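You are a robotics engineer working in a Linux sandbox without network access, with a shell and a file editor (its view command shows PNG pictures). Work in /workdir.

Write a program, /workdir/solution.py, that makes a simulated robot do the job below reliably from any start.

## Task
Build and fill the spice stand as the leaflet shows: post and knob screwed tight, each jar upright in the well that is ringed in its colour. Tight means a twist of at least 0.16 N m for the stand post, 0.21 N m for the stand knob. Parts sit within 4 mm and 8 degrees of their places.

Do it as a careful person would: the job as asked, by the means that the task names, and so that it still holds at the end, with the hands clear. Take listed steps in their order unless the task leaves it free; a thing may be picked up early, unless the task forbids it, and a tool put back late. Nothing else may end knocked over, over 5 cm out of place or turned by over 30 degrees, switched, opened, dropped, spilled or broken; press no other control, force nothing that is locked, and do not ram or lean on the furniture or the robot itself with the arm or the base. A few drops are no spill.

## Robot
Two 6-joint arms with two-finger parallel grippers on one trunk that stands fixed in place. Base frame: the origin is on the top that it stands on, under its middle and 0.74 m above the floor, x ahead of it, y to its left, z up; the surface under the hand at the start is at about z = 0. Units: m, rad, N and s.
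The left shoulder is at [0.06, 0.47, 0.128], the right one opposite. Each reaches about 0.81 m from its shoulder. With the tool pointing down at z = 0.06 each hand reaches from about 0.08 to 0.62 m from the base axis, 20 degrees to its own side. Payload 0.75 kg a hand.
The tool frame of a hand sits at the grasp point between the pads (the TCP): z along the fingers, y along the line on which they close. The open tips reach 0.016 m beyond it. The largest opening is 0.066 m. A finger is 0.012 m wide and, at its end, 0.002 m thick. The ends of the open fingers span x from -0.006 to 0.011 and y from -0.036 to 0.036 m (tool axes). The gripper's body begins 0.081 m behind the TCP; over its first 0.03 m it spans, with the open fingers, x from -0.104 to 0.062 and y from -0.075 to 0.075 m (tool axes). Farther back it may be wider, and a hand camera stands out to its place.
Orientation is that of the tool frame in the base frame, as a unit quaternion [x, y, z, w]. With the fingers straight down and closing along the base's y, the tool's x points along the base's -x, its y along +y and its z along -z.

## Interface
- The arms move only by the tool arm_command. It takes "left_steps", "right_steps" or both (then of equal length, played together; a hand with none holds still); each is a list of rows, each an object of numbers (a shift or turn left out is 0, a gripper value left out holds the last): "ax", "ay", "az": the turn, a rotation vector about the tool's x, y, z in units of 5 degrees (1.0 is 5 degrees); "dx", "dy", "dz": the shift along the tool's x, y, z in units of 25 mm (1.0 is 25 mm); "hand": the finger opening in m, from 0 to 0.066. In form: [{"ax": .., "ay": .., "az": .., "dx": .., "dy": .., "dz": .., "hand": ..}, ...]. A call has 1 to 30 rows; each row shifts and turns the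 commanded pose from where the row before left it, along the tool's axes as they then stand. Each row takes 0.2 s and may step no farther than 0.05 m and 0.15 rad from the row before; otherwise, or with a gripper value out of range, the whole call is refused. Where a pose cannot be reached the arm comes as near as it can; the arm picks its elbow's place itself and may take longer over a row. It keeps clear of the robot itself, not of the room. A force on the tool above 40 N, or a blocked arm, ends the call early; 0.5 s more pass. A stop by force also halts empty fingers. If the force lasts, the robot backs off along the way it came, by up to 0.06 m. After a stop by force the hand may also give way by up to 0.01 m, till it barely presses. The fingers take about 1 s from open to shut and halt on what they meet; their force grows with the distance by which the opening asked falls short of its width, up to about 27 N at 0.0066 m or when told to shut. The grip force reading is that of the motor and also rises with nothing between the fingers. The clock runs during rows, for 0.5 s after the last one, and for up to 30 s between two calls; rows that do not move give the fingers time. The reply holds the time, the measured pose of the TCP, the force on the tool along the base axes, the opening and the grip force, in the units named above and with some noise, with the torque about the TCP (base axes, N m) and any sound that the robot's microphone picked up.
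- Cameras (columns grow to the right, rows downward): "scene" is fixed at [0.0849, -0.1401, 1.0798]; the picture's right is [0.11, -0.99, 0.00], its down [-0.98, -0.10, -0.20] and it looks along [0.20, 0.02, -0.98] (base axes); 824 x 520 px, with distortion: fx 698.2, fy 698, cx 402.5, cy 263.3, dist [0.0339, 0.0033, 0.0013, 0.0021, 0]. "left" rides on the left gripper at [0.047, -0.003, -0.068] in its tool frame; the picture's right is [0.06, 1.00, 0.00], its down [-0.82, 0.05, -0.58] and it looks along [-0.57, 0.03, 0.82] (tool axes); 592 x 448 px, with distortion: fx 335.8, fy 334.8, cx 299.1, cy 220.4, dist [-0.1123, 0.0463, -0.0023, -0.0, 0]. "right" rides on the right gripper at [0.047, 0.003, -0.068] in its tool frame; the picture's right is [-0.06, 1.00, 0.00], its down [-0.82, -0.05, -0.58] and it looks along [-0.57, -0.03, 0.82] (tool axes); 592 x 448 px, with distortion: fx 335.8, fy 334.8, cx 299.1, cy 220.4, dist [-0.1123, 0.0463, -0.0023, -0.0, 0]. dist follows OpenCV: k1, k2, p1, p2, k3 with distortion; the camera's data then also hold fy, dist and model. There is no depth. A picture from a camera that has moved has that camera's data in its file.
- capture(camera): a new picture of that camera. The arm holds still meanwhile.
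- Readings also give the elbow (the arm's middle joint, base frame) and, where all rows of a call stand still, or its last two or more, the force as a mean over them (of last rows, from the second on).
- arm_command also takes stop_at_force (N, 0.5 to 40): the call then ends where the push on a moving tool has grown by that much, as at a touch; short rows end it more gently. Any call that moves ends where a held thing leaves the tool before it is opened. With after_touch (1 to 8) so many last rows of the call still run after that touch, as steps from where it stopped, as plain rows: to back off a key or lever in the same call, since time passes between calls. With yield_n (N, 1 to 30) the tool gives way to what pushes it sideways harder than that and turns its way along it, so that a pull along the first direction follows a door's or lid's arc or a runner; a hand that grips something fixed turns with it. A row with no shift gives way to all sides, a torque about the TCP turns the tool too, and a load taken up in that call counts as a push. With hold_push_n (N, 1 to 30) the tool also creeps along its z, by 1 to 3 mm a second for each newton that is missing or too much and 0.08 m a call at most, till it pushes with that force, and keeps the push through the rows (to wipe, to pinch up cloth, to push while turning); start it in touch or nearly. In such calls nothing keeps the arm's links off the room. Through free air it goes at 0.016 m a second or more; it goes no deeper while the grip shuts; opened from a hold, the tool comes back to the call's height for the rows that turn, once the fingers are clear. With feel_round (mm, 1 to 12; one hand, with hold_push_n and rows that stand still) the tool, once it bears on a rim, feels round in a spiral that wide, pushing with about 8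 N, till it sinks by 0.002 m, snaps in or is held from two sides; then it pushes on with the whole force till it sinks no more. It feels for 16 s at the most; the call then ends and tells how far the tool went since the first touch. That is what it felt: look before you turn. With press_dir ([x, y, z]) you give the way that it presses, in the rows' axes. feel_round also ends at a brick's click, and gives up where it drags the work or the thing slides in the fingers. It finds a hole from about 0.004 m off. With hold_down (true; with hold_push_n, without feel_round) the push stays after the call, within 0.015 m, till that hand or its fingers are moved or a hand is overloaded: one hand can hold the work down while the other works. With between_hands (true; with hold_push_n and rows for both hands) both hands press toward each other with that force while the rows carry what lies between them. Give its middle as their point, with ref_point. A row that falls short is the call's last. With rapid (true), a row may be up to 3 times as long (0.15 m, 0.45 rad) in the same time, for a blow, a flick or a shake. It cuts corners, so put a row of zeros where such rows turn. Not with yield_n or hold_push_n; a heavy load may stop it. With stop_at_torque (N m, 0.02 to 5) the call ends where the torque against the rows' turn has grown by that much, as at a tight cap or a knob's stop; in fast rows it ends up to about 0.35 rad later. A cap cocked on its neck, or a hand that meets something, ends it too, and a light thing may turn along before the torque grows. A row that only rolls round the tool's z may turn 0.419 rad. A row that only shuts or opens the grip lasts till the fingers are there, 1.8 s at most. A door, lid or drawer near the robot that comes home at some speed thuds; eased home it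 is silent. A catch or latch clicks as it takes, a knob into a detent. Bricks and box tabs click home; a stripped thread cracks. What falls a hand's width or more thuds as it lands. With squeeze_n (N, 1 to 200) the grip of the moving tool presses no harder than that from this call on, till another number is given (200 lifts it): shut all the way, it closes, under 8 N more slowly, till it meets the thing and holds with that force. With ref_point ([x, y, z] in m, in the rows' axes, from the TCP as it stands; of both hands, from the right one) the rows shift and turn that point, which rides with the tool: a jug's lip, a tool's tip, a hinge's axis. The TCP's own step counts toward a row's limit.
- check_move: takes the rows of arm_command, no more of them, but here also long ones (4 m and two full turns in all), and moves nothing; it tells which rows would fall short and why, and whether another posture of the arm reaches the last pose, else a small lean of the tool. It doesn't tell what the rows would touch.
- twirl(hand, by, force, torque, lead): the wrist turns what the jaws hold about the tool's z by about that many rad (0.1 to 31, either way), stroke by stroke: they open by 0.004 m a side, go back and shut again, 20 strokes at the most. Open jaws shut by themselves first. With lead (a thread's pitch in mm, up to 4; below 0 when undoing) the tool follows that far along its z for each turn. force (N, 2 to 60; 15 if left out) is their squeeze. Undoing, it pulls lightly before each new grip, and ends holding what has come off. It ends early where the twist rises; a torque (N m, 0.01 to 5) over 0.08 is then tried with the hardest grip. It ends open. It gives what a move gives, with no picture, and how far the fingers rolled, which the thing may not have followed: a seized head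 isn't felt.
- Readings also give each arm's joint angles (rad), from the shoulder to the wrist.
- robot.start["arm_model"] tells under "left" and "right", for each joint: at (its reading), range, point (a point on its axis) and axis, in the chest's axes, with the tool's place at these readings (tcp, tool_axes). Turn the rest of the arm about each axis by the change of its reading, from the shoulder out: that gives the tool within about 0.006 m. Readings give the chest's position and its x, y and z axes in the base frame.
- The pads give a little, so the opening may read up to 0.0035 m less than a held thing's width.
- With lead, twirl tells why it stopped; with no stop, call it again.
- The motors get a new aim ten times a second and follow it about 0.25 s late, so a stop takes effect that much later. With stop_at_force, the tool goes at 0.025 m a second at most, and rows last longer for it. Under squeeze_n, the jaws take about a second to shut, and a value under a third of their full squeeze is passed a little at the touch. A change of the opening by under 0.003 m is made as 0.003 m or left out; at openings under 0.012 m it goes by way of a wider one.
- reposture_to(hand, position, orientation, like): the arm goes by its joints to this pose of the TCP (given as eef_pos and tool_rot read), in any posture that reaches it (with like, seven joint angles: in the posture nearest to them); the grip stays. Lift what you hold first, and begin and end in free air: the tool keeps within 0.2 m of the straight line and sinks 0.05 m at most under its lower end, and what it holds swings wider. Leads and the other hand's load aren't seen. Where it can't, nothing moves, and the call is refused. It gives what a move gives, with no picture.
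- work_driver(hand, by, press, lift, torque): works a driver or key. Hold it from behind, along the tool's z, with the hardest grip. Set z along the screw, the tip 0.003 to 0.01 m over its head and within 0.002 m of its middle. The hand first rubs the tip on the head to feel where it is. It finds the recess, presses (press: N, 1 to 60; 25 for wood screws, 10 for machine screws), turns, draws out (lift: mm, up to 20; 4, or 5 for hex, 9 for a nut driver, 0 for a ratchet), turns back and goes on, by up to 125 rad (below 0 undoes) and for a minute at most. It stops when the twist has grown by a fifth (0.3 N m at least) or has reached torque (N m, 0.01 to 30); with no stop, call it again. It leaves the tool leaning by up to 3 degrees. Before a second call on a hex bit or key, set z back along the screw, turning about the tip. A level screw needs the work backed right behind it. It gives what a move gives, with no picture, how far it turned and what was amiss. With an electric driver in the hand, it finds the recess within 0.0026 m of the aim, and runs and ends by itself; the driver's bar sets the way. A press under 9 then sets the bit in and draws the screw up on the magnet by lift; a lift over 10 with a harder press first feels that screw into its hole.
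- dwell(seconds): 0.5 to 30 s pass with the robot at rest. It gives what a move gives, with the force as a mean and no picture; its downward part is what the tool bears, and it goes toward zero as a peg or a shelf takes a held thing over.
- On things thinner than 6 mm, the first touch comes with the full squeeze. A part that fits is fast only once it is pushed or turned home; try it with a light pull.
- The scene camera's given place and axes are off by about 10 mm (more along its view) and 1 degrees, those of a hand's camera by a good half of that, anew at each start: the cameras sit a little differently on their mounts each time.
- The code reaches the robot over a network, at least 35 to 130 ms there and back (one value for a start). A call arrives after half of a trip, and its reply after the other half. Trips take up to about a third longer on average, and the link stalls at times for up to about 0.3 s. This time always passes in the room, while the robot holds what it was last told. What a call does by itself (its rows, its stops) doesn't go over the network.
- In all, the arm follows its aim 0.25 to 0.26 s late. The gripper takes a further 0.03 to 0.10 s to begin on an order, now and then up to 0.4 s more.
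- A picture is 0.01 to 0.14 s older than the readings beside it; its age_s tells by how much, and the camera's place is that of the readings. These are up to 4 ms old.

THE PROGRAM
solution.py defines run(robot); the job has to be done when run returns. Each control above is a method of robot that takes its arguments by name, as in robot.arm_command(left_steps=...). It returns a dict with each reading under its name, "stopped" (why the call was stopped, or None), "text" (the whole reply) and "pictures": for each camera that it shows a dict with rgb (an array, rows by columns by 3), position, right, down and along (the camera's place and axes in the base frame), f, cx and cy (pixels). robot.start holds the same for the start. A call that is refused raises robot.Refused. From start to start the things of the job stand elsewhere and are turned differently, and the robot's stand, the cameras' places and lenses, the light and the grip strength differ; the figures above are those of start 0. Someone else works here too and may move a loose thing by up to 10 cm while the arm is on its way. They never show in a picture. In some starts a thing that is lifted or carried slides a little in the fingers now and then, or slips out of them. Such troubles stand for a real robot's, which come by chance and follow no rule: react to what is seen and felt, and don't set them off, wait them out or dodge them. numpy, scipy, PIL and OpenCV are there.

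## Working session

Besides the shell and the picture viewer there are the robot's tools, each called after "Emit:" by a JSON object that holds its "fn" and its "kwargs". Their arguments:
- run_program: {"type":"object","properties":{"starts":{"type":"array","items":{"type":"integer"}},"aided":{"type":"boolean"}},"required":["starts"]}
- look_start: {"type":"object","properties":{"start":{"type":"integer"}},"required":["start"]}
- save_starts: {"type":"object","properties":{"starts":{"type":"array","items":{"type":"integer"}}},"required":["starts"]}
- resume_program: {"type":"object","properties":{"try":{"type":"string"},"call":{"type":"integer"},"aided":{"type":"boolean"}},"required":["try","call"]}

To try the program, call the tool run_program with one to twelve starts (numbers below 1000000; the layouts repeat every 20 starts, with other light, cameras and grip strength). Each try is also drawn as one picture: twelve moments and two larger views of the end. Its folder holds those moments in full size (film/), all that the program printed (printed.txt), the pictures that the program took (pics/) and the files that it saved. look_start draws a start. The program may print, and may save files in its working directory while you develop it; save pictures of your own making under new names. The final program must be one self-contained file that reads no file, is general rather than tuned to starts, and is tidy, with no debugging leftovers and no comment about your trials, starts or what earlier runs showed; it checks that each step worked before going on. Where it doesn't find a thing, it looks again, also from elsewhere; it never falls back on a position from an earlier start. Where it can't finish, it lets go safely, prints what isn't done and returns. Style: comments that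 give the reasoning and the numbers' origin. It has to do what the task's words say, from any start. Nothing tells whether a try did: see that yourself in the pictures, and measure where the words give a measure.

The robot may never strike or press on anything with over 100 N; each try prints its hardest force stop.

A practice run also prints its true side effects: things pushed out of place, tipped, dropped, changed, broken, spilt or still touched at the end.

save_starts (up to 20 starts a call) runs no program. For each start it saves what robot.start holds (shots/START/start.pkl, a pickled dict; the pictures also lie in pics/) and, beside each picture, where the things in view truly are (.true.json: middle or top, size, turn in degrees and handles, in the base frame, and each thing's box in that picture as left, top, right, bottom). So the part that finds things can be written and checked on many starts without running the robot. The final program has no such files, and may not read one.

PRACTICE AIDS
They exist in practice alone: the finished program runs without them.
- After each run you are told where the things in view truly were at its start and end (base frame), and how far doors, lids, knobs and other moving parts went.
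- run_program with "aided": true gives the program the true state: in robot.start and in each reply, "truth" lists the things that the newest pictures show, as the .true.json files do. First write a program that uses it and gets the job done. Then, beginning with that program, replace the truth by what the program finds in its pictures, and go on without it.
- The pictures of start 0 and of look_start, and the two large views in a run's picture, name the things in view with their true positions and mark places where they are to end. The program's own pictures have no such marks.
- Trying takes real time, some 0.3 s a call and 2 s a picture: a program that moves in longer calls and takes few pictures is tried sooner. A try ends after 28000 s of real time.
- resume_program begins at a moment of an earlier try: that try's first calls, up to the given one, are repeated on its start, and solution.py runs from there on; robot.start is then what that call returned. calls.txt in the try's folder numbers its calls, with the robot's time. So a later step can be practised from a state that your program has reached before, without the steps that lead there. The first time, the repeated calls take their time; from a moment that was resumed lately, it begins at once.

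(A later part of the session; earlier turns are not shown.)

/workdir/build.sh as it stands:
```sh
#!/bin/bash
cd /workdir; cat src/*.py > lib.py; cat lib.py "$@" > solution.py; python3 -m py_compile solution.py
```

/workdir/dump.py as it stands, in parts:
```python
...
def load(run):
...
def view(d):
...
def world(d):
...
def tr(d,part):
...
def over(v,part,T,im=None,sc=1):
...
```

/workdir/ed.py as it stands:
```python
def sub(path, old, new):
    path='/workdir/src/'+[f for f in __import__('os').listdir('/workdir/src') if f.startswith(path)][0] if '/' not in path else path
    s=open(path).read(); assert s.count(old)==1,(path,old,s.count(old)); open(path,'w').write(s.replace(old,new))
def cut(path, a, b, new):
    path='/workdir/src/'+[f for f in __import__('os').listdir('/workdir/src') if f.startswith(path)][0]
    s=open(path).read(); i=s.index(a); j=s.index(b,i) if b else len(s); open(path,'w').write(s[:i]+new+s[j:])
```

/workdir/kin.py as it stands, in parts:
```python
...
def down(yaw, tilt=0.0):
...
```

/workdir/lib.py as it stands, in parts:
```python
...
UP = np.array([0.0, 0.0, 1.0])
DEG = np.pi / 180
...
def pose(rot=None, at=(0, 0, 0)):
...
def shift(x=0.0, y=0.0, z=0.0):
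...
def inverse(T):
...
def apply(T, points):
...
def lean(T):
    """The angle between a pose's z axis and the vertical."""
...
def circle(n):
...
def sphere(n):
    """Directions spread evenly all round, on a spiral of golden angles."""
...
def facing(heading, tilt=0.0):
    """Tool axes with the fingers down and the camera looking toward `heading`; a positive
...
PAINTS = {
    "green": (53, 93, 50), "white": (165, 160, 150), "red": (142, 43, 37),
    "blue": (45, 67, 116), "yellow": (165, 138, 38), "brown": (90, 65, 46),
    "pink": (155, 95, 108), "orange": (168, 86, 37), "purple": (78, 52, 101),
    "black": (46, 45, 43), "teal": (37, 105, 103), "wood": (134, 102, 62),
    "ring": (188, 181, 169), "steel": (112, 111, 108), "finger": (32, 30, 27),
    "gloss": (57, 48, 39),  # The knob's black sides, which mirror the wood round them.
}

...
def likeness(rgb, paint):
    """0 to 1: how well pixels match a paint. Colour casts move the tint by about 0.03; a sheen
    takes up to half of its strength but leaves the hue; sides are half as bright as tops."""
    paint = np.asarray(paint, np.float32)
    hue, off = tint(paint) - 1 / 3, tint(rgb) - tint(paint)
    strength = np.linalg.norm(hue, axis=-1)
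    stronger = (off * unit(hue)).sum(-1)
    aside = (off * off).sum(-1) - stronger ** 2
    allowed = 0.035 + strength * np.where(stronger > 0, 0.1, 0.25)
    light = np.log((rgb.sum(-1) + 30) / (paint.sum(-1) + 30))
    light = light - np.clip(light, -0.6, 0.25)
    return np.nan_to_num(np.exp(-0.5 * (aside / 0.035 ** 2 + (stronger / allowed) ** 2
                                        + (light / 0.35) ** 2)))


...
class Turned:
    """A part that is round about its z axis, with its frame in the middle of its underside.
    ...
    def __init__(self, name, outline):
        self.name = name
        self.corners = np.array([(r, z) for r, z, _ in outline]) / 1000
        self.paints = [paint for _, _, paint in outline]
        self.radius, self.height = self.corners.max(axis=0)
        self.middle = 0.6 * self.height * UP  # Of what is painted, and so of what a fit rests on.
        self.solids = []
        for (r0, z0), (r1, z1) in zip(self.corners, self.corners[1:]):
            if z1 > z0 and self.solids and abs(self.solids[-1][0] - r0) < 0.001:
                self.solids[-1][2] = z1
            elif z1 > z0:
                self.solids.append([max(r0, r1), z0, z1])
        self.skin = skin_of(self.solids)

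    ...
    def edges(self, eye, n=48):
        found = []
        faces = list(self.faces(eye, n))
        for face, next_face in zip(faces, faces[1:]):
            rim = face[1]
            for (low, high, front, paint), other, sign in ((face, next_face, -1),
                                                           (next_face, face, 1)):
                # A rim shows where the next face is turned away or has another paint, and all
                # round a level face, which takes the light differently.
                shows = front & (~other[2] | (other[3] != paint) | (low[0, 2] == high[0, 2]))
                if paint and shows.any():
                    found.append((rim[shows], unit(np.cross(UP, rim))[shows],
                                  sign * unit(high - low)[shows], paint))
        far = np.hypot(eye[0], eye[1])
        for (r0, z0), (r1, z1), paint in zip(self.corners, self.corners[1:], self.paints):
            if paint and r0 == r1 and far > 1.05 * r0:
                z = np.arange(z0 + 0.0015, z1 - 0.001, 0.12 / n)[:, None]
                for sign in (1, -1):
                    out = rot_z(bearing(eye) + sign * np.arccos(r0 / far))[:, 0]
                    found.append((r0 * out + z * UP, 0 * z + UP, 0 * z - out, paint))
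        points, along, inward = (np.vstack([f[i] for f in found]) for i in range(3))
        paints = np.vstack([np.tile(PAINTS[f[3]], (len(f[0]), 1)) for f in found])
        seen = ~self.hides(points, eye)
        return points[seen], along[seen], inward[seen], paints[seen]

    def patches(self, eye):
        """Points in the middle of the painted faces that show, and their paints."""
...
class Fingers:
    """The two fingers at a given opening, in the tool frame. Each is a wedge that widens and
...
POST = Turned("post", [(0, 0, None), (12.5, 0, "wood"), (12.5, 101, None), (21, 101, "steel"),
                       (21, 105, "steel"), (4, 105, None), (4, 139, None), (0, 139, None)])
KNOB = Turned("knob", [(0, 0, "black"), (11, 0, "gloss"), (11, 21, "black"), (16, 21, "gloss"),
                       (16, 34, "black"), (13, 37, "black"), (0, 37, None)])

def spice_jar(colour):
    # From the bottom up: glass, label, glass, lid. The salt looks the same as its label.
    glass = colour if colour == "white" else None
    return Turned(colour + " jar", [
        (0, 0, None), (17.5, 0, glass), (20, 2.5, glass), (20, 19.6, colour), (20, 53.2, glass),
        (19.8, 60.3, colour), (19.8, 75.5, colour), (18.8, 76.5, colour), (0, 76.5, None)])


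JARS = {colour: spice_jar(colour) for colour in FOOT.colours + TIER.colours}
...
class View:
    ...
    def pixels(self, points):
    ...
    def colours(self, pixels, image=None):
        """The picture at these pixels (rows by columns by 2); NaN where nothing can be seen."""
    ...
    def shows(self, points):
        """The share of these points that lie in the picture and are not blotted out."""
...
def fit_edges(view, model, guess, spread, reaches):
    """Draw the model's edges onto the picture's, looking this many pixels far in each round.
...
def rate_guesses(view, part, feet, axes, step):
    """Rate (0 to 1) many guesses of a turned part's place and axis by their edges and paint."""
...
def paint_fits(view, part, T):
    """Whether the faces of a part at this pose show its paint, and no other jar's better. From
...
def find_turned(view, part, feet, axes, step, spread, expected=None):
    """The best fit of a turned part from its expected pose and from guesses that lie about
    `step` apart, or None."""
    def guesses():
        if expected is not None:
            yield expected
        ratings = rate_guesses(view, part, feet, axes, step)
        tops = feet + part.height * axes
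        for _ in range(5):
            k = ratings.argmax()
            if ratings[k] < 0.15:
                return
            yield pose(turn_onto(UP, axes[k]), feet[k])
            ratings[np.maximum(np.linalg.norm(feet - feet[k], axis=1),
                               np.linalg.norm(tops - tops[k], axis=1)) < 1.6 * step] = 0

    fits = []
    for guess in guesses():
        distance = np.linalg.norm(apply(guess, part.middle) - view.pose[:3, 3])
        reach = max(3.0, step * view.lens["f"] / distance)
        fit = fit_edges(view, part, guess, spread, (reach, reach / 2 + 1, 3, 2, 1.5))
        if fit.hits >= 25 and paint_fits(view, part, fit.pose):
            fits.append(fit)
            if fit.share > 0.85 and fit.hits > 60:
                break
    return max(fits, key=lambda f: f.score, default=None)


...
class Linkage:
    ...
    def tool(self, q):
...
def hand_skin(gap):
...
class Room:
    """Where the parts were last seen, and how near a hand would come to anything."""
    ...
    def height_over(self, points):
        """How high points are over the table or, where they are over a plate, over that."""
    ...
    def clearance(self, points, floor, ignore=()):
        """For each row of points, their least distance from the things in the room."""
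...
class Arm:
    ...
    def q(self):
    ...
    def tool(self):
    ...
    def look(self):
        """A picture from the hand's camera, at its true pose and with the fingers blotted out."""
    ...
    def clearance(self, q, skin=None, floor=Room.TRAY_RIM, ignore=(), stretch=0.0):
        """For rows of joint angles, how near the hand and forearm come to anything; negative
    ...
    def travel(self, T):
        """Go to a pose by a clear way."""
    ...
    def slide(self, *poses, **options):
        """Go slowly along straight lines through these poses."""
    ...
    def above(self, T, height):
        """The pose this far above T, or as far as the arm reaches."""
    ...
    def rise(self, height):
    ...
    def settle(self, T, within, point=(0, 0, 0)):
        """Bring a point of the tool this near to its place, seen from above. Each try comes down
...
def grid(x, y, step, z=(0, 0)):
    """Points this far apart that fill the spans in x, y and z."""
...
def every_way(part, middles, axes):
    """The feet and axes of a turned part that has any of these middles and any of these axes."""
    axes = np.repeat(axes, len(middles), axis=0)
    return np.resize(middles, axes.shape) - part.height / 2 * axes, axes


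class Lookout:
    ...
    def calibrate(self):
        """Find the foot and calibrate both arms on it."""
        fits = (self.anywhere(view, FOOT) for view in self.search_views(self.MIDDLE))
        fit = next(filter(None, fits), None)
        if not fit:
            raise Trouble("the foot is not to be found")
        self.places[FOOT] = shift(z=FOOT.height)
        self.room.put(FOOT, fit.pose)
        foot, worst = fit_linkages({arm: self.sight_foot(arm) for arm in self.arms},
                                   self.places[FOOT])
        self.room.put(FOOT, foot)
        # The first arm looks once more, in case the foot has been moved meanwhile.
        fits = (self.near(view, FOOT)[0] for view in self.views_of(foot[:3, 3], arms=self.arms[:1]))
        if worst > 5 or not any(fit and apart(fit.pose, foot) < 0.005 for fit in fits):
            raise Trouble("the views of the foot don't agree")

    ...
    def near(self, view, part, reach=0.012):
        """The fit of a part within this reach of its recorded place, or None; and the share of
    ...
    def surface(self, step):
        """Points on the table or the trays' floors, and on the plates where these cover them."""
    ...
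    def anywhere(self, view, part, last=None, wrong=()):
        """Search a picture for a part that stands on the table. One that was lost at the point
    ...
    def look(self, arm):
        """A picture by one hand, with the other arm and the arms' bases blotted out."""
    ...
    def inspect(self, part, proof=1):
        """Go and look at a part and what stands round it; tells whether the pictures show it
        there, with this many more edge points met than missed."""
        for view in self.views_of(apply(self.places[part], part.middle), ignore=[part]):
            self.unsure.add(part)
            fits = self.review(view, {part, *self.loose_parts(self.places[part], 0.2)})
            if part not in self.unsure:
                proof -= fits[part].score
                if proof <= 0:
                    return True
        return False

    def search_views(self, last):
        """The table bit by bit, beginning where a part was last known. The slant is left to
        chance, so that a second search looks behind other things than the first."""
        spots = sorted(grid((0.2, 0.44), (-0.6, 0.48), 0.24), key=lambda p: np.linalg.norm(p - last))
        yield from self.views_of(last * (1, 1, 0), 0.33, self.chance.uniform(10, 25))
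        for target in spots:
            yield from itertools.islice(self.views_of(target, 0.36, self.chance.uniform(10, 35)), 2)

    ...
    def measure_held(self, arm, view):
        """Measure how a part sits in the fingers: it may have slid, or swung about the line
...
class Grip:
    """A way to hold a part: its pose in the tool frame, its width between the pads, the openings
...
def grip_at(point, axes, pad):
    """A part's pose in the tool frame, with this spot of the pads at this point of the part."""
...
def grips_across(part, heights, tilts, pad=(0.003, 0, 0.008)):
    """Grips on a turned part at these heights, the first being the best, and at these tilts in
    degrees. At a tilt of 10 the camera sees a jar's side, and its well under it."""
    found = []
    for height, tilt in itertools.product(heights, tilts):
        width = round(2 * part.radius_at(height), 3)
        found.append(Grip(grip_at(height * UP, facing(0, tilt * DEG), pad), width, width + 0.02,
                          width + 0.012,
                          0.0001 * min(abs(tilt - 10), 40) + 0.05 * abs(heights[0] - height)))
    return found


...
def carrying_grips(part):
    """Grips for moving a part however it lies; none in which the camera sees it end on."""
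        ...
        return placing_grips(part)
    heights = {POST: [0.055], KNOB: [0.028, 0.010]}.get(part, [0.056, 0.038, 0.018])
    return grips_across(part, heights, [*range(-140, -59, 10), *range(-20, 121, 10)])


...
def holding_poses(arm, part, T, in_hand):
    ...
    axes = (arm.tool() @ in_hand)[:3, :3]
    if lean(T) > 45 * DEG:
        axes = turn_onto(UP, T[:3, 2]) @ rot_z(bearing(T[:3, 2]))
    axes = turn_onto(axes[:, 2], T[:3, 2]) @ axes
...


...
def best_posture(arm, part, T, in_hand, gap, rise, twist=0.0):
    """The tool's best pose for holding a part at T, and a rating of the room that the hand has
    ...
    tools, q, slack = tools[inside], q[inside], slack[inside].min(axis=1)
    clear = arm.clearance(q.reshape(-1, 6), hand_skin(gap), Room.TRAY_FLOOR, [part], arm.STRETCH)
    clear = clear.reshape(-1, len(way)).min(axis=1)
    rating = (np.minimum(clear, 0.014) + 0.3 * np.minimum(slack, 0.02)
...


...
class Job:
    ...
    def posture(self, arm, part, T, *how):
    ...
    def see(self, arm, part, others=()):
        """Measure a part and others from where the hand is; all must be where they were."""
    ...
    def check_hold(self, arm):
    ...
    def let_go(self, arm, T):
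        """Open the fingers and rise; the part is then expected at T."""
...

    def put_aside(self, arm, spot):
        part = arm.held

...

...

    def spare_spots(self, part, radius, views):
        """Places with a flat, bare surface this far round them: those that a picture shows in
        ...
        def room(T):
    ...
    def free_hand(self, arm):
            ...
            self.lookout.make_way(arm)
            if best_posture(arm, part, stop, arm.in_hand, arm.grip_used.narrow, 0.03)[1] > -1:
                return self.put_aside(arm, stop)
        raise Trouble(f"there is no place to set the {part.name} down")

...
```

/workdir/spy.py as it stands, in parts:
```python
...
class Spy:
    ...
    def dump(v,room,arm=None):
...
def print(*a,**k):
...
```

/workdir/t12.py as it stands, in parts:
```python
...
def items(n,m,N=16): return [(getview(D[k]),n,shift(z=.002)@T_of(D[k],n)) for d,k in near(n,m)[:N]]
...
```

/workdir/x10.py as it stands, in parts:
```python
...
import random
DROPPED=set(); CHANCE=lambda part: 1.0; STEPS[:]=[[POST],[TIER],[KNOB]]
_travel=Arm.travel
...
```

```bash
cd /workdir; grep -h 'calib \[' runs/02[2-6]_*/log.txt | awk '{print $2,$3,$4}' | sort -k3 -n | awk '{printf "%s%s:%s ",$1,$2,$3}'; echo; grep -n 'height / 2' src/*.py | cut -c1-150
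```

```text
[9,9]:1.1 [9,9]:1.1 [9,9]:1.1 [9,9]:1.2 [9,9]:1.3 [9,9]:1.3 [9,9]:1.3 [9,9]:1.4 [9,9]:1.4 [9,9]:1.4 [9,9]:1.4 [9,9]:1.5 [9,9]:1.5 [9,9]:1.6 [9,9]:1.6 [9,9]:1.7 [9,9]:1.7 [9,9]:1.7 [9,9]:1.8 [9,9]:1.9 [9,9]:2.0 [9,9]:2.1 [9,9]:2.1 [9,9]:2.2 [9,9]:2.3 [9,9]:2.4 [9,9]:2.6 [9,9]:2.7 [9,9]:2.8 [9,9]:2.9 [9,9]:3.2 [9,9]:3.4 [9,9]:4.0 [9,9]:4.4 [9,9]:5.2 
src/c_vision.py:222:    middles = feet + axes * part.height / 2
src/c_vision.py:236:        eye = np.median(distance[k]) * rot_y(-b * 8 * DEG)[:, 0] + UP * part.height / 2
src/g_lookout.py:13:    return np.resize(middles, axes.shape) - part.height / 2 * axes, axes
src/g_lookout.py:154:        middles = apply(T, part.height / 2 * UP) + grid((-reach, reach), (-reach, reach), step)
src/g_lookout.py:190:        low = spots[spots[:, 2] < 0.01] + part.height / 2 * UP
src/g_lookout.py:193:            raised = np.vstack([spots[spots[:, 2] > 0.01], wells - 0.016 * UP]) + part.height / 2 * UP
src/g_lookout.py:311:                wrong.append(apply(fit.pose, part.height / 2 * UP))
src/h_plan.py:145:    return pose(axes, spot + part.radius * UP - part.height / 2 * axes[:, 2])
src/i_job.py:285:        spots = self.spare_spots(part, max(part.radius, part.height / 2 - 0.005), views)
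```

```bash
cd /workdir; cat > e7.py <<'E'
from ed import *
sub('b_','''(11, 0, "gloss"), (11, 21, "black"), (16, 21, "gloss"),''','''(11, 0, "gloss"), (11, 17, "black"), (16, 21, "gloss"),''')
sub('b_','''            if z1 > z0 and self.solids and abs(self.solids[-1][0] - r0) < 0.001:''','''            if z1 > z0 and self.solids and abs(self.solids[-1][0] - max(r0, r1)) < 0.001:''')
sub('b_','''        self.solids = []
''','''        # Turned end for end about this point, the part looks most like itself.
        self.pivot = max(z for _, z, paint in outline if paint) / 2000 * UP
        self.solids = []
''')
sub('g_','''has any of these middles and any of these axes."""''','''has its pivot at any of these points, and any of
    these axes."""''')
sub('g_','''np.resize(middles, axes.shape) - part.height / 2 * axes, axes''','''np.resize(middles, axes.shape) - part.pivot[2] * axes, axes''')
sub('g_','''apply(T, part.height / 2 * UP) + grid(''','''apply(T, part.pivot) + grid(''')
sub('g_','''wrong.append(apply(fit.pose, part.height / 2 * UP))''','''wrong.append(apply(fit.pose, part.pivot))''')
cut('g_','''        low = spots[spots''','''        fits = []''','''        low = spots[spots[:, 2] < 0.01]
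        searches = [(rest, low + part.pivot, [UP], 0.004, 0.02)]
        if last is not None:
            raised = np.vstack([spots[spots[:, 2] > 0.01], wells - 0.016 * UP])
            on_head = np.vstack([low, raised]) + part.height * UP - part.pivot
            heap = np.vstack([grid((-0.12, 0.12), (-0.12, 0.12), 0.008) + (*last[:2], z)
                              for z in np.arange(0.03, 0.2, 0.03)])
            heap = heap[self.room.height_over(heap) > 0.01]
            searches += [(rest, raised + part.pivot, [UP], 0.004, 0.02),
                         (rest, self.surface(0.007) + part.radius * UP, circle(24), 0.007, 0.15),
                         (rest, on_head, [-UP], 0.004, 0.02),
                         (view, heap, sphere(120), 0.008, 0.2)]
''')
sub('g_','''if worst > 5 or''','''if worst > 8 or''')
cut('g_','''            if part not in self.unsure:
                proof''','''    def search_views''','''            proof -= fits[part].score if part in fits else 0
            if proof <= 0 and part not in self.unsure:
                break
        if proof <= 0:
            self.unsure.discard(part)
        return proof <= 0

''')
sub('h_','''        found.append(Grip(grip_at(height * UP, facing(0, tilt * DEG), pad), width, width + 0.02,
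                          width + 0.012,
                          0.0001 * min(abs(tilt - 10), 40) + 0.05 * abs(heights[0] - height)))
''','''        found.append(Grip(grip_at(height * UP, facing(0, tilt * DEG), pad), width, wide, narrow,
                          0.0001 * min(abs(tilt - 10), 40) + 0.05 * abs(heights[0] - height)))
''')
sub('h_','''    found = []
    for height, tilt in itertools.product(heights, tilts):
''','''    found, wide, narrow = [], 2 * part.radius + 0.02, 2 * part.radius + 0.012
    for height, tilt in itertools.product(heights, tilts):
''')
sub('h_','KNOB: [0.028, 0.010]','KNOB: [0.028, 0.006]')
sub('h_','''    if lean(T) > 45 * DEG:
        axes = turn_onto''','''    if 45 * DEG < lean(T) < 135 * DEG:
        axes = turn_onto''')
sub('h_','''    clear = arm.clearance(q.reshape(-1, 6), hand_skin(gap), Room.TRAY_FLOOR, [part], arm.STRETCH)
''','''    floor = min(Room.TRAY_FLOOR, apply(T, part.skin)[:, 2].min())
    clear = arm.clearance(q.reshape(-1, 6), hand_skin(gap), floor, [part], arm.STRETCH)
''')
cut('i_','''    def put_aside(self''','''    def spare_spots''','''    def over_spot(self, arm, spot):
        """The tool's pose with the held part 8 mm over a spot. The room is judged there: the part
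        may sit a little deeper in the fingers than planned, and their tips may touch the table."""
        return self.posture(arm, arm.held, shift(z=0.008) @ spot, arm.in_hand,
                            arm.grip_used.narrow, 0.03)

    def put_aside(self, arm, spot):
        part = arm.held
        arm.travel(arm.above(self.over_spot(arm, spot), 0.032))
        with contextlib.suppress(Trouble):  # The last measurement will do for setting it down.
            self.lookout.measure_held(arm, arm.look())
        self.check_hold(arm)
        T = self.over_spot(arm, spot)
        arm.slide(shift(z=0.004) @ T)
        arm.settle(shift(z=0.004) @ T, 0.004)
        arm.slide(shift(z=-0.01) @ T, stop_at_force=25)
        self.let_go(arm, spot)
        self.see(arm, part)
        under_top = apply(spot, part.skin)[:, 2].max() + Fingers.TIP - arm.tool()[2, 3]
        if under_top > 0.005:
            arm.rise(under_top + 0.01)

''')
sub('i_','''            if best_posture(arm, part, stop, arm.in_hand, arm.grip_used.narrow, 0.03)[1] > -1:
                return self.put_aside(arm, stop)
''','''            try:
                self.over_spot(arm, stop)
            except Trouble:
                continue
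            return self.put_aside(arm, stop)
''')
E
python3 e7.py; ./build.sh spy.py; python3 -c "
from lib import *
print([(p.name,p.pivot[2],p.solids) for p in (POST,KNOB,JARS['red'])])"
cat > tmp/a.py <<'E'
import sys; sys.path.insert(0,'/workdir')
from dump import *
import time
D=load('026_start130')
ks=[k for k in D if 430<k<470]; ims=[]
for n in ks:
    d=D[n]; v=view(d); L,a=world(d); L.places.pop(KNOB,None); t=tr(d,KNOB); t0=time.time()
    f=L.anywhere(v,KNOB,np.array([0.2,-0.2,0.02]))
    px=v.pixels(np.array(t['centre']))
    print(n,t['centre'],t['tilt'],px.round(),f and (f.hits,round(f.share,2),apply(f.pose,KNOB.pivot).round(3),round(lean(f.pose)/DEG)),round(time.time()-t0))
    if v.shows(np.array([t['centre']])): ims.append(cv2.resize(cv2.getRectSubPix(v.raw,(100,100),tuple(map(float,px))),(250,250),interpolation=cv2.INTER_CUBIC))
cv2.imwrite('v.png',np.hstack(ims[:7])[...,::-1])
E
python3 tmp/a.py
```

```text
[('post', np.float64(0.0525), [[np.float64(0.0125), np.float64(0.0), np.float64(0.101)], [np.float64(0.021), np.float64(0.101), np.float64(0.105)], [np.float64(0.004), np.float64(0.105), np.float64(0.139)]]), ('knob', np.float64(0.0185), [[np.float64(0.011), np.float64(0.0), np.float64(0.017)], [np.float64(0.016), np.float64(0.017), np.float64(0.037)]]), ('red jar', np.float64(0.03825), [[np.float64(0.02), np.float64(0.0), np.float64(0.0765)]])]
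436 [0.189, -0.229, 0.016] 90 [316. 186.] None 3
441 [0.189, -0.229, 0.016] 90 [309. 182.] None 9
443 [0.189, -0.229, 0.016] 90 [307. 182.] None 13
446 [0.189, -0.229, 0.016] 90 [307. 192.] None 10
448 [0.189, -0.229, 0.016] 90 [309. 190.] None 11
451 [0.189, -0.229, 0.016] 90 [279. 178.] None 17
453 [0.189, -0.229, 0.016] 90 [278. 174.] None 16
456 [0.189, -0.229, 0.016] 90 [349. 139.] None 10
458 [0.189, -0.229, 0.016] 90 [287. 123.] None 10
462 [0.189, -0.229, 0.016] 90 [392. 273.] None 8
464 [0.189, -0.229, 0.016] 90 [289. 297.] None 9
466 [0.189, -0.229, 0.016] 90 [ 481. -157.] None 4
468 [0.189, -0.229, 0.016] 90 [578. 114.] (73, np.float64(0.97), array([0.074, 0.558, 0.022]), 95) 6
```

View /workdir/v.png

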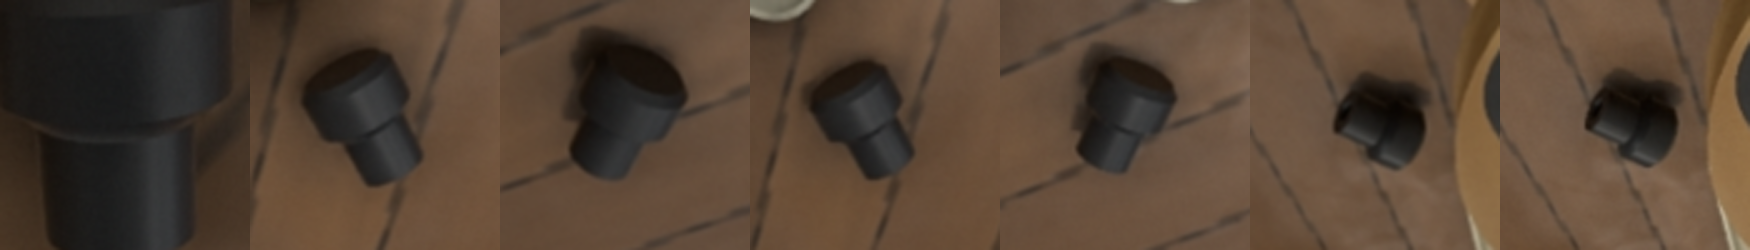

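```bash
cd /workdir; cat > tmp/a.py <<'E'
import sys; sys.path.insert(0,'/workdir')
from dump import *
import time
D=load('026_start130')
T0=D[436]['places']['knob']; print(T0.round(3))
for n in (436,441,443,446,451,462):
    d=D[n]; v=view(d)
    f=fit_edges(v,KNOB,T0,[0.01,0.01,0.009,0.12,0.12,1e-6],(12,8,5,3,2,1.5))
    eye=apply(inverse(f.pose),v.pose[:3,3]); P,paints=KNOB.patches(eye); rgb=v.colours(v.pixels(apply(f.pose,P))[None])[0]
    print(n,f.hits,round(f.share,2),paint_fits(v,KNOB,f.pose),len(P),np.nanmedian(rgb,0).round(),likeness(rgb,paints).mean().round(2),likeness(rgb,PAINTS['black']).mean().round(2),rate_guesses(v,KNOB,f.pose[None,:3,3],f.pose[None,:3,2],0.007))
# side colours of the knob over many views
import glob
for run in sorted(glob.glob('runs/02[56]_*')):
    D=load(run[5:]); rows=[]
    for n,d in D.items():
        T=d['places'].get('knob')
        if T is None and d['held']=='knob': T=d['tool']@d['in_hand']
        if T is None or np.linalg.norm(T[:3,3]-d['pose'][:3,3])>0.25 or n%2: continue
        v=view(d); f=fit_edges(v,KNOB,T,[0.01,0.01,0.009,0.12,0.12,1e-6],(12,8,5,3,2,1.5))
        if f.share<0.6 or f.hits<60: continue
        eye=apply(inverse(f.pose),v.pose[:3,3]); P,paints=KNOB.patches(eye); rgb=v.colours(v.pixels(apply(f.pose,P))[None])[0]
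        g=(paints==PAINTS['gloss']).all(1)&np.isfinite(rgb[:,0])
        if g.sum()>2: rows.append(np.r_[lean(f.pose)/DEG,np.median(rgb[g],0)])
    rows=np.array(rows); pickle.dump(rows,open(f'tmp/knob_{run[5:]}.pkl','wb'))
    print(run,len(rows),*[(tuple(int(x) for x in r)) for r in rows[::max(1,len(rows)//6)]])
E
python3 tmp/a.py
```

```text
[[ 0.     0.707  0.707  0.177]
 [-0.     0.707 -0.707 -0.217]
 [-1.     0.     0.     0.018]
 [ 0.     0.     0.     1.   ]]
436 113 0.52 True 40 [45. 36. 27.] 0.35 0.36 [0.3568]
441 120 0.53 False 40 [37. 32. 28.] 0.37 0.39 [0.3652]
443 84 0.37 True 40 [37. 34. 31.] 0.61 0.67 [0.3664]
446 122 0.53 False 40 [37. 34. 29.] 0.35 0.38 [0.3714]
451 129 0.51 True 40 [31. 26. 20.] 0.36 0.34 [0.3973]
462 126 0.55 False 40 [39. 33. 27.] 0.35 0.34 [0.3389]
runs/025_start120 14 (0, 72, 68, 59) (0, 42, 32, 22) (0, 43, 32, 22) (0, 40, 30, 18) (0, 49, 37, 23) (0, 41, 31, 20) (0, 26, 20, 15)
runs/025_start121 14 (0, 98, 93, 80) (0, 43, 33, 21) (0, 40, 30, 18) (0, 32, 24, 16) (0, 44, 33, 21) (0, 31, 23, 15) (0, 27, 24, 21)
runs/025_start122 11 (0, 56, 53, 46) (0, 63, 60, 51) (0, 28, 21, 11) (0, 36, 28, 17) (0, 31, 22, 13) (0, 37, 27, 16) (0, 38, 29, 17) (0, 34, 25, 14) (0, 38, 28, 16) (0, 58, 45, 29) (0, 39, 31, 21)
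runs/025_start123 9 (0, 73, 69, 60) (0, 72, 68, 59) (0, 49, 35, 21) (0, 44, 32, 19) (0, 44, 32, 18) (0, 42, 31, 18) (0, 41, 28, 16) (0, 38, 28, 14) (0, 42, 30, 19)
runs/025_start124 16 (0, 59, 57, 50) (0, 38, 33, 27) (0, 43, 36, 32) (0, 38, 29, 17) (0, 36, 28, 16) (0, 38, 28, 17) (0, 36, 27, 15) (0, 36, 27, 16)
runs/025_start125 11 (0, 93, 89, 79) (0, 36, 29, 25) (0, 34, 24, 16) (0, 33, 23, 15) (0, 37, 28, 19) (0, 36, 25, 17) (0, 37, 26, 17) (0, 36, 27, 18) (0, 35, 26, 16) (0, 40, 30, 23) (0, 32, 25, 21)
runs/025_start126 14 (0, 106, 103, 91) (0, 53, 43, 34) (0, 36, 28, 19) (0, 42, 32, 21) (0, 37, 27, 19) (0, 46, 34, 22) (0, 46, 37, 29)
runs/025_start127 13 (0, 98, 93, 81) (0, 40, 30, 17) (0, 43, 30, 19) (0, 39, 28, 16) (0, 52, 38, 25) (0, 24, 18, 10) (0, 20, 14, 9)
runs/026_start128 5 (0, 97, 94, 83) (179, 25, 22, 20) (179, 31, 28, 26) (179, 23, 21, 20) (88, 58, 50, 45)
runs/026_start129 11 (0, 45, 43, 37) (0, 97, 94, 83) (179, 39, 37, 31) (179, 34, 33, 27) (177, 43, 40, 35) (179, 34, 33, 27) (179, 43, 41, 35) (179, 59, 57, 51) (179, 38, 35, 28) (179, 33, 31, 25) (92, 43, 43, 37)
runs/026_start130 8 (0, 84, 80, 70) (179, 38, 36, 27) (179, 30, 29, 27) (179, 34, 33, 29) (86, 40, 38, 37) (76, 48, 39, 35) (76, 40, 31, 25) (90, 29, 28, 27)
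runs/026_start131 14 (0, 32, 30, 26) (179, 41, 39, 35) (90, 42, 42, 42) (0, 38, 28, 19) (0, 39, 28, 18) (0, 37, 27, 18) (0, 36, 26, 20)
runs/026_start132 17 (0, 64, 62, 55) (0, 43, 42, 38) (0, 39, 30, 21) (0, 36, 27, 21) (0, 42, 32, 23) (0, 41, 32, 22) (0, 38, 30, 19) (0, 32, 24, 16) (0, 54, 43, 30)
runs/026_start133 8 (5, 41, 40, 37) (0, 93, 87, 77) (0, 56, 54, 47) (179, 45, 45, 41) (179, 47, 46, 42) (179, 43, 40, 35) (175, 43, 41, 36) (89, 40, 38, 37)
```

```bash
cd /workdir; cat > tmp/a.py <<'E'
import sys; sys.path.insert(0,'/workdir')
from dump import *
D=load('026_start130')
T0=D[436]['places']['knob']; ims=[]
for n in (436,441,443,446,451):
    d=D[n]; v=view(d)
    f=max((fit_edges(v,KNOB,shift(*s)@T0,[0.01,0.01,0.009,0.12,0.12,1e-6],(5,3,2,1.5)) for s in grid((-.008,.008),(-.008,.008),0.004)),key=lambda f:f.score)
    eye=apply(inverse(f.pose),v.pose[:3,3]); P,paints=KNOB.patches(eye); rgb=v.colours(v.pixels(apply(f.pose,P))[None])[0]
    print(n,f.hits,round(f.share,2),paint_fits(v,KNOB,f.pose),apply(f.pose,KNOB.pivot).round(3),np.nanmedian(rgb,0).round(),likeness(rgb,paints).mean().round(2),likeness(rgb,PAINTS['black']).mean().round(2),rate_guesses(v,KNOB,f.pose[None,:3,3],f.pose[None,:3,2],0.007))
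    sc=2 if n==436 else 6
    im=over(v,KNOB,f.pose,sc=sc); c=(v.pixels(apply(f.pose,KNOB.middle))*sc)
    ims.append(cv2.getRectSubPix(im,(360,360),tuple(map(float,c))))
cv2.imwrite('v.png',np.hstack(ims)[...,::-1])
E
python3 tmp/a.py
```

```text
Traceback (most recent call last):
  File "/workdir/tmp/a.py", line 7, in <module>
    f=max((fit_edges(v,KNOB,shift(*s)@T0,[0.01,0.01,0.009,0.12,0.12,1e-6],(5,3,2,1.5)) for s in grid((-.008,.008),(-.008,.008),0.004)),key=lambda f:f.score)
                                                                                                ~~~~^^^^^^^^^^^^^^^^^^^^^^^^^^^^^^^^^
TypeError: grid() missing 3 required positional arguments: 'y1', 'z', and 'step'
```

View /workdir/v.png

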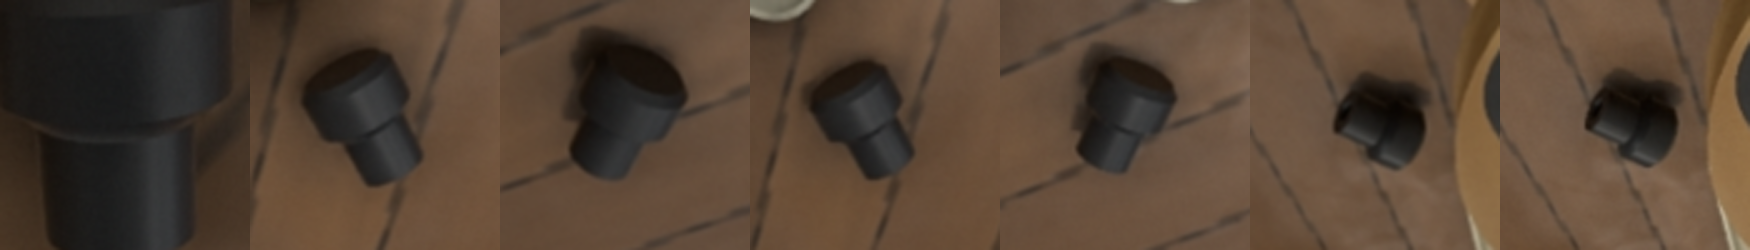

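```bash
cd /workdir; sed -i 's/in grid((/in lib.grid((/; s/^from dump import \*/from dump import *\nimport lib/' tmp/a.py; python3 tmp/a.py
```

```text
436 123 0.57 True [ 0.191 -0.229  0.014] [50. 36. 24.] 0.3 0.28 [0.3464]
441 128 0.57 False [ 0.191 -0.228  0.011] [36. 32. 26.] 0.32 0.32 [0.3899]
443 105 0.51 False [ 0.189 -0.228  0.011] [27. 20. 15.] 0.28 0.32 [0.3396]
446 125 0.58 False [ 0.191 -0.227  0.011] [36. 30. 27.] 0.31 0.31 [0.3919]
451 132 0.52 True [ 0.191 -0.229  0.018] [31. 26. 20.] 0.36 0.34 [0.3909]
```

View /workdir/v.png

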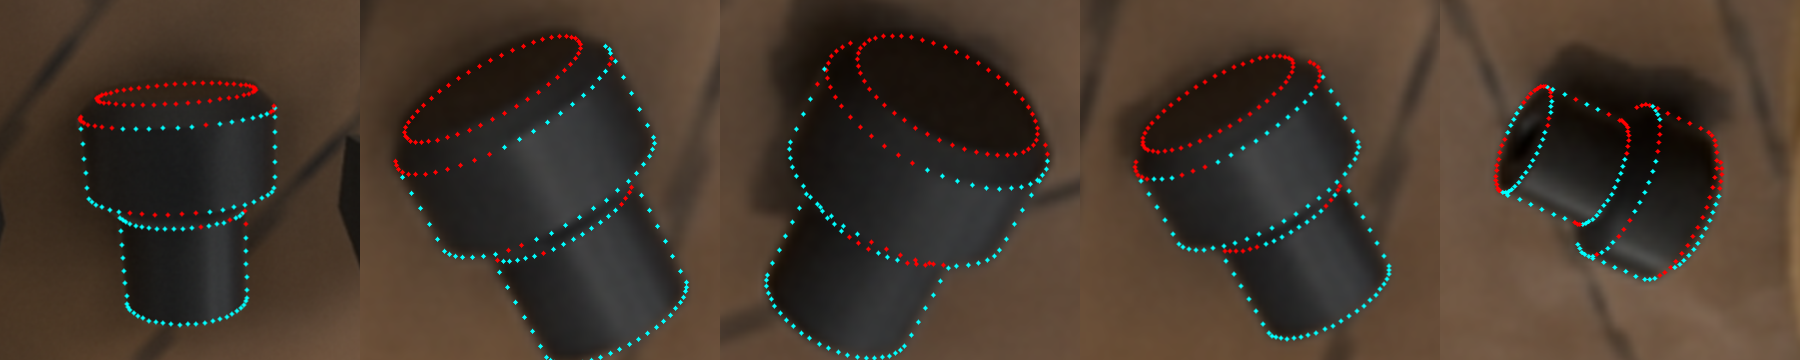

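```bash
cd /workdir; cp lib.py tmp/lib_old.py; cat > e8.py <<'E'
from ed import *
sub('b_','''    "gloss": (57, 48, 39),  # The knob's black sides, which mirror the wood round them.
''','''    "gloss": (57, 48, 39),  # The knob: black, and up to twice as brown where it mirrors wood.
''')
sub('b_','''    allowed = 0.035 +''','''    mirrors = (paint == PAINTS["gloss"]).all(axis=-1)
    stronger = stronger - mirrors * np.clip(stronger, -strength, strength)
    allowed = 0.035 +''')
cut('b_','KNOB = Turned(','\n\ndef spice_jar','''KNOB = Turned("knob", [(0, 0, "gloss"), (11, 0, "gloss"), (11, 17, "gloss"), (16, 21, "gloss"),
                       (16, 34, "gloss"), (13, 37, "gloss"), (0, 37, None)])
''')
E
python3 e8.py; ./build.sh spy.py
cat > t39.py <<'E'
# knob fits, old and new model, on recorded views
from dump import *
import lib,glob,importlib.util
sp=importlib.util.spec_from_file_location('old','tmp/lib_old.py'); old=importlib.util.module_from_spec(sp); sp.loader.exec_module(old)
rows=[]
for run in sorted(glob.glob('runs/02[56]_*')):
    D=load(run[5:])
    for n,d in D.items():
        T=d['places'].get('knob'); held=d['held']=='knob'
        if held: T=d['tool']@d['in_hand']
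        t=tr(d,KNOB)
        if T is None or np.linalg.norm(T[:3,3]-d['pose'][:3,3])>0.3 or not t: continue
        if np.linalg.norm(apply(T,KNOB.pivot)-t['centre'])>0.015 and not held: continue
        v=view(d)
        if v.shows(apply(T,KNOB.skin))<0.6: continue
        r=[]
        for m in (old,lib):
            f=m.fit_edges(v,m.KNOB,T,[0.01,0.01,0.003,0.04,0.04,1e-6] if not lean(T) else [0.01,0.01,0.009,0.12,0.12,1e-6],(12,8,5,3,2,1.5))
            r+=[f.hits,f.share,m.paint_fits(v,m.KNOB,f.pose),*(apply(f.pose,KNOB.middle)*1000),lean(f.pose)/DEG]
        kind='held' if held else 'seat' if T[2,3]>0.1 else 'up' if lean(T)<0.3 else 'head' if lean(T)>2.5 else 'lie'
        rows.append((kind,r))
for kind in ('up','held','seat','head','lie'):
    R=np.array([r for k,r in rows if k==kind],float)
    print(kind,len(R))
    for o in (0,7): print('   hits',np.percentile(R[:,o],[10,50]).round(),'share',np.percentile(R[:,o+1],[0,10,50]).round(2),'paint',R[:,o+2].mean().round(2),'lean',np.percentile(R[:,o+6],[50,90]).round(1))
    print('   diff',np.percentile(R[:,10:13]-R[:,3:6],[5,50,95],axis=0).round(2).T.tolist())
E
python3 t39.py
```

```text
up 92
   hits [115. 134.] share [0.64 0.76 0.83] paint 1.0 lean [0.2 0.6]
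   hits [ 75. 102.] share [0.55 0.72 0.84] paint 1.0 lean [0.3 0.6]
   diff [[-0.04, 0.04, 0.28], [-0.07, 0.02, 0.3], [-0.46, -0.13, 0.01]]
held 44
   hits [82. 87.] share [0.64 0.79 0.88] paint 1.0 lean [ 0.4 88.2]
   hits [62. 69.] share [0.62 0.85 0.89] paint 1.0 lean [ 0.4 86.1]
   diff [[-0.01, 0.02, 0.06], [-0.02, 0.02, 0.06], [-0.11, -0.02, 0.02]]
seat 305
   hits [ 18. 122.] share [0.   0.11 0.78] paint 0.88 lean [0.2 0.9]
   hits [ 18. 101.] share [0.   0.16 0.85] paint 0.88 lean [0.2 1.3]
   diff [[-1.83, -0.0, 0.28], [-1.38, -0.0, 0.95], [-0.28, -0.01, 1.25]]
head 62
   hits [154. 188.] share [0.5  0.72 0.83] paint 1.0 lean [179.6 179.8]
   hits [59. 82.] share [0.58 0.71 0.87] paint 1.0 lean [179.4 179.8]
   diff [[-0.45, 0.11, 1.65], [-3.6, 0.06, 2.09], [-1.15, -0.26, 1.09]]
lie 33
   hits [113. 146.] share [0.37 0.5  0.64] paint 0.79 lean [78.7 96.6]
   hits [60. 88.] share [0.35 0.63 0.89] paint 1.0 lean [77.1 90.2]
   diff [[-2.82, 0.08, 5.84], [-11.29, 0.01, 3.32], [-11.6, 0.05, 23.07]]
```

```bash
cd /workdir; cat > e9.py <<'E'
from ed import *
cut('b_','''                # A rim shows where''','''                if paint and shows''','''                # A rim shows where the next face is turned away or has another paint, and all
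                # round a level or glossy face, which takes the light differently.
                shows = front & (~other[2] | (other[3] != paint or paint == "gloss"
                                              or low[0, 2] == high[0, 2]))
''')
E
python3 e9.py; ./build.sh spy.py; sed -i 's/        if v.shows(apply(T,KNOB.skin))<0.6: continue/        if v.shows(apply(T,KNOB.skin))<0.6 or ("knob" in d["stand"] and d["held"]): continue/' t39.py; python3 t39.py
```

```text
up 92
   hits [115. 134.] share [0.64 0.76 0.83] paint 1.0 lean [0.2 0.6]
   hits [113. 166.] share [0.37 0.69 0.81] paint 1.0 lean [0.3 0.6]
   diff [[-0.02, 0.0, 0.05], [-0.05, -0.0, 0.08], [-0.14, 0.01, 0.22]]
held 44
   hits [82. 87.] share [0.64 0.79 0.88] paint 1.0 lean [ 0.4 88.2]
   hits [109. 116.] share [0.84 0.87 0.9 ] paint 1.0 lean [ 0.3 89. ]
   diff [[-0.02, -0.0, 0.08], [-0.02, -0.0, 0.01], [-0.01, 0.02, 0.13]]
seat 228
   hits [ 87. 128.] share [0.24 0.6  0.83] paint 0.99 lean [0.2 0.4]
   hits [112. 175.] share [0.24 0.69 0.87] paint 0.99 lean [0.2 0.4]
   diff [[-0.16, 0.02, 0.08], [-0.1, 0.01, 0.15], [-0.0, 0.05, 0.25]]
head 62
   hits [154. 188.] share [0.5  0.72 0.83] paint 1.0 lean [179.6 179.8]
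   hits [164. 190.] share [0.65 0.75 0.86] paint 1.0 lean [179.6 179.8]
   diff [[-0.12, 0.01, 0.08], [-0.33, 0.0, 0.09], [-0.18, -0.02, 0.59]]
lie 33
   hits [113. 146.] share [0.37 0.5  0.64] paint 0.79 lean [78.7 96.6]
   hits [164. 208.] share [0.5  0.79 0.87] paint 1.0 lean [77.3 90. ]
   diff [[-3.0, 0.0, 5.9], [-11.52, -0.04, 0.93], [-0.13, 0.9, 23.84]]
```

```bash
cd /workdir; cat > tmp/a.py <<'E'
import sys; sys.path.insert(0,'/workdir')
from dump import *
import lib,glob
rows=[]
for run in sorted(glob.glob('runs/02[56]_*')):
    D=load(run[5:])
    for n,d in D.items():
        T=d['places'].get('knob'); t=tr(d,KNOB)
        if T is None or np.linalg.norm(T[:3,3]-d['pose'][:3,3])>0.45 or not t or lean(T) or T[2,3]>0.1 or d['held']: continue
        if np.linalg.norm(apply(T,KNOB.pivot)-t['centre'])>0.015: continue
        v=view(d)
        if v.shows(apply(T,KNOB.skin))<0.6: continue
        L,a=world(d); L.believable=lambda p,f:bool(f)
        f,sh=L.near(v,KNOB,0.016)
        if sh>0.7: rows.append((f.share if f else 0,f.hits if f else 0,run[5:],n,round(np.linalg.norm(T[:3,3]-d['pose'][:3,3]),2),f.pose if f else T))
rows.sort(key=lambda r:r[0]); print(len(rows),np.percentile([r[0] for r in rows],[5,10,25,50])); ims=[]
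for r in rows[:6]:
    print(r[:5]); v=view(load(r[2])[r[3]]); sc=int(r[4]*22)+1
    im=over(v,KNOB,r[5],sc=sc); c=(v.pixels(apply(r[5],KNOB.middle))*sc)
    ims.append(cv2.getRectSubPix(im,(300,360),tuple(map(float,c))))
cv2.imwrite('v.png',np.hstack(ims)[...,::-1])
E
python3 tmp/a.py
```

```text
120 [0.6844 0.7026 0.7315 0.819 ]
(np.float64(0.6607929515418502), 150, '026_start128', 261, np.float64(0.29))
(np.float64(0.6619718309859155), 141, '026_start131', 352, np.float64(0.29))
(np.float64(0.6807511737089202), 145, '026_start131', 89, np.float64(0.29))
(np.float64(0.6824644549763034), 144, '026_start130', 90, np.float64(0.29))
(np.float64(0.6828193832599119), 155, '026_start132', 249, np.float64(0.3))
(np.float64(0.6829268292682927), 168, '025_start125', 222, np.float64(0.4))
```

View /workdir/v.png

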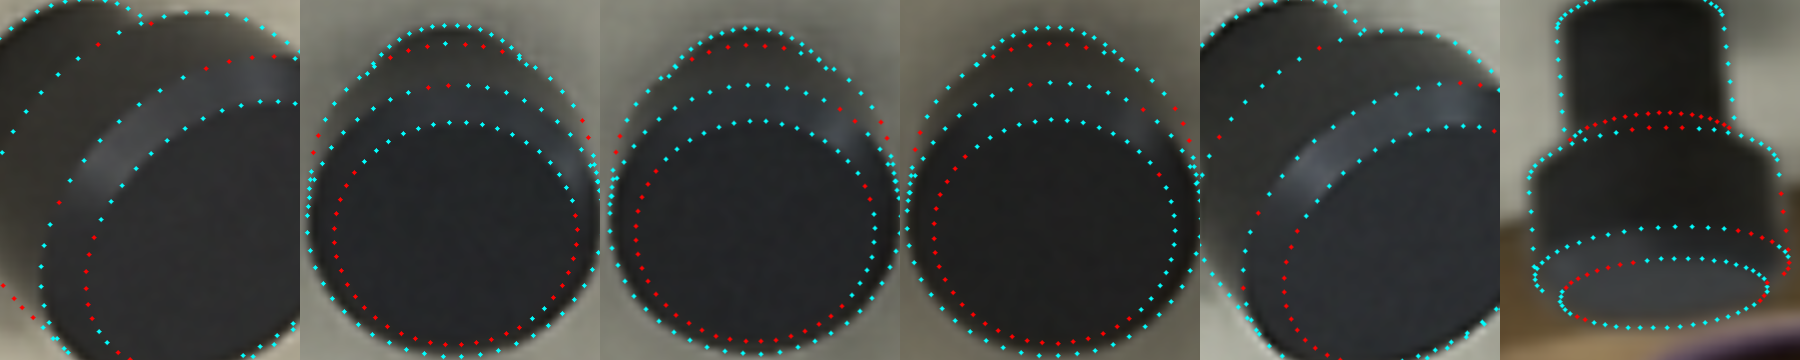

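```bash
cd /workdir; python3 - <<'E'
from ed import *
sub('b_','''(other[3] != paint or paint == "gloss"
                                              or low[0, 2] == high[0, 2]))''','''(other[3] != paint or low[0, 2] == high[0, 2]
                                              or paint == "gloss" and sign > 0))''')
E
./build.sh spy.py; python3 tmp/a.py | head -3; python3 t39.py | grep -v diff
cat > tmp/b.py <<'E'
import sys; sys.path.insert(0,'/workdir')
from dump import *
import time
D=load('026_start130')
ks=[k for k in D if 440<k<500]
for n in ks[::2]:
    d=D[n]; v=view(d); L,a=world(d); L.places.pop(KNOB,None); t=tr(d,KNOB); t0=time.time()
    f=L.anywhere(v,KNOB,np.array([0.2,-0.2,0.02]))
    print(n,v.shows(np.array([t['centre']])),f and (f.hits,round(f.share,2),apply(f.pose,KNOB.pivot).round(3),round(lean(f.pose)/DEG)),round(time.time()-t0))
E
python3 tmp/b.py
```

```text
120 [0.7425 0.7629 0.8191 0.8561]
(np.float64(0.7083333333333334), 102, '026_start131', 352, np.float64(0.29))
(np.float64(0.7152777777777778), 103, '026_start130', 230, np.float64(0.29))
up 92
   hits [115. 134.] share [0.64 0.76 0.83] paint 1.0 lean [0.2 0.6]
   hits [ 91. 120.] share [0.65 0.76 0.85] paint 1.0 lean [0.2 0.5]
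held 44
   hits [82. 87.] share [0.64 0.79 0.88] paint 1.0 lean [ 0.4 88.2]
   hits [75. 79.] share [0.81 0.86 0.89] paint 1.0 lean [ 0.3 89. ]
seat 228
   hits [ 87. 128.] share [0.24 0.6  0.83] paint 0.99 lean [0.2 0.4]
   hits [ 83. 121.] share [0.24 0.69 0.87] paint 0.99 lean [0.2 0.5]
head 62
   hits [154. 188.] share [0.5  0.72 0.83] paint 1.0 lean [179.6 179.8]
   hits [113. 144.] share [0.65 0.73 0.86] paint 1.0 lean [179.6 179.8]
lie 33
   hits [113. 146.] share [0.37 0.5  0.64] paint 0.79 lean [78.7 96.6]
   hits [117. 143.] share [0.46 0.75 0.86] paint 1.0 lean [77.4 90. ]
441 1.0 (146, np.float64(0.9), array([ 0.192, -0.23 ,  0.015]), 90) 3
446 1.0 (149, np.float64(0.91), array([ 0.192, -0.229,  0.015]), 90) 3
451 1.0 (159, np.float64(0.83), array([ 0.19 , -0.232,  0.015]), 89) 4
456 1.0 (143, np.float64(0.88), array([ 0.192, -0.229,  0.015]), 90) 4
462 1.0 (118, np.float64(0.71), array([ 0.189, -0.239,  0.024]), 88) 14
466 0.0 (69, np.float64(0.85), array([ 0.262, -0.229,  0.091]), 105) 6
470 1.0 (104, np.float64(0.67), array([ 0.197, -0.236,  0.026]), 86) 14
475 1.0 (154, np.float64(0.81), array([ 0.19 , -0.23 ,  0.015]), 89) 3
480 0.0 None 2
485 1.0 (116, np.float64(0.63), array([ 0.184, -0.116,  0.105]), 138) 15
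490 0.0 None 4
494 0.0 None 3
499 0.0 (71, np.float64(0.92), array([0.31 , 0.146, 0.02 ]), 88) 5
```

```bash
cd /workdir; sed -i 's/CHANCE=lambda part: 1.0;/CHANCE=lambda part: float(part is not TIER);/' x10.py; ./build.sh spy.py x10.py
```

```text
(no output)
```

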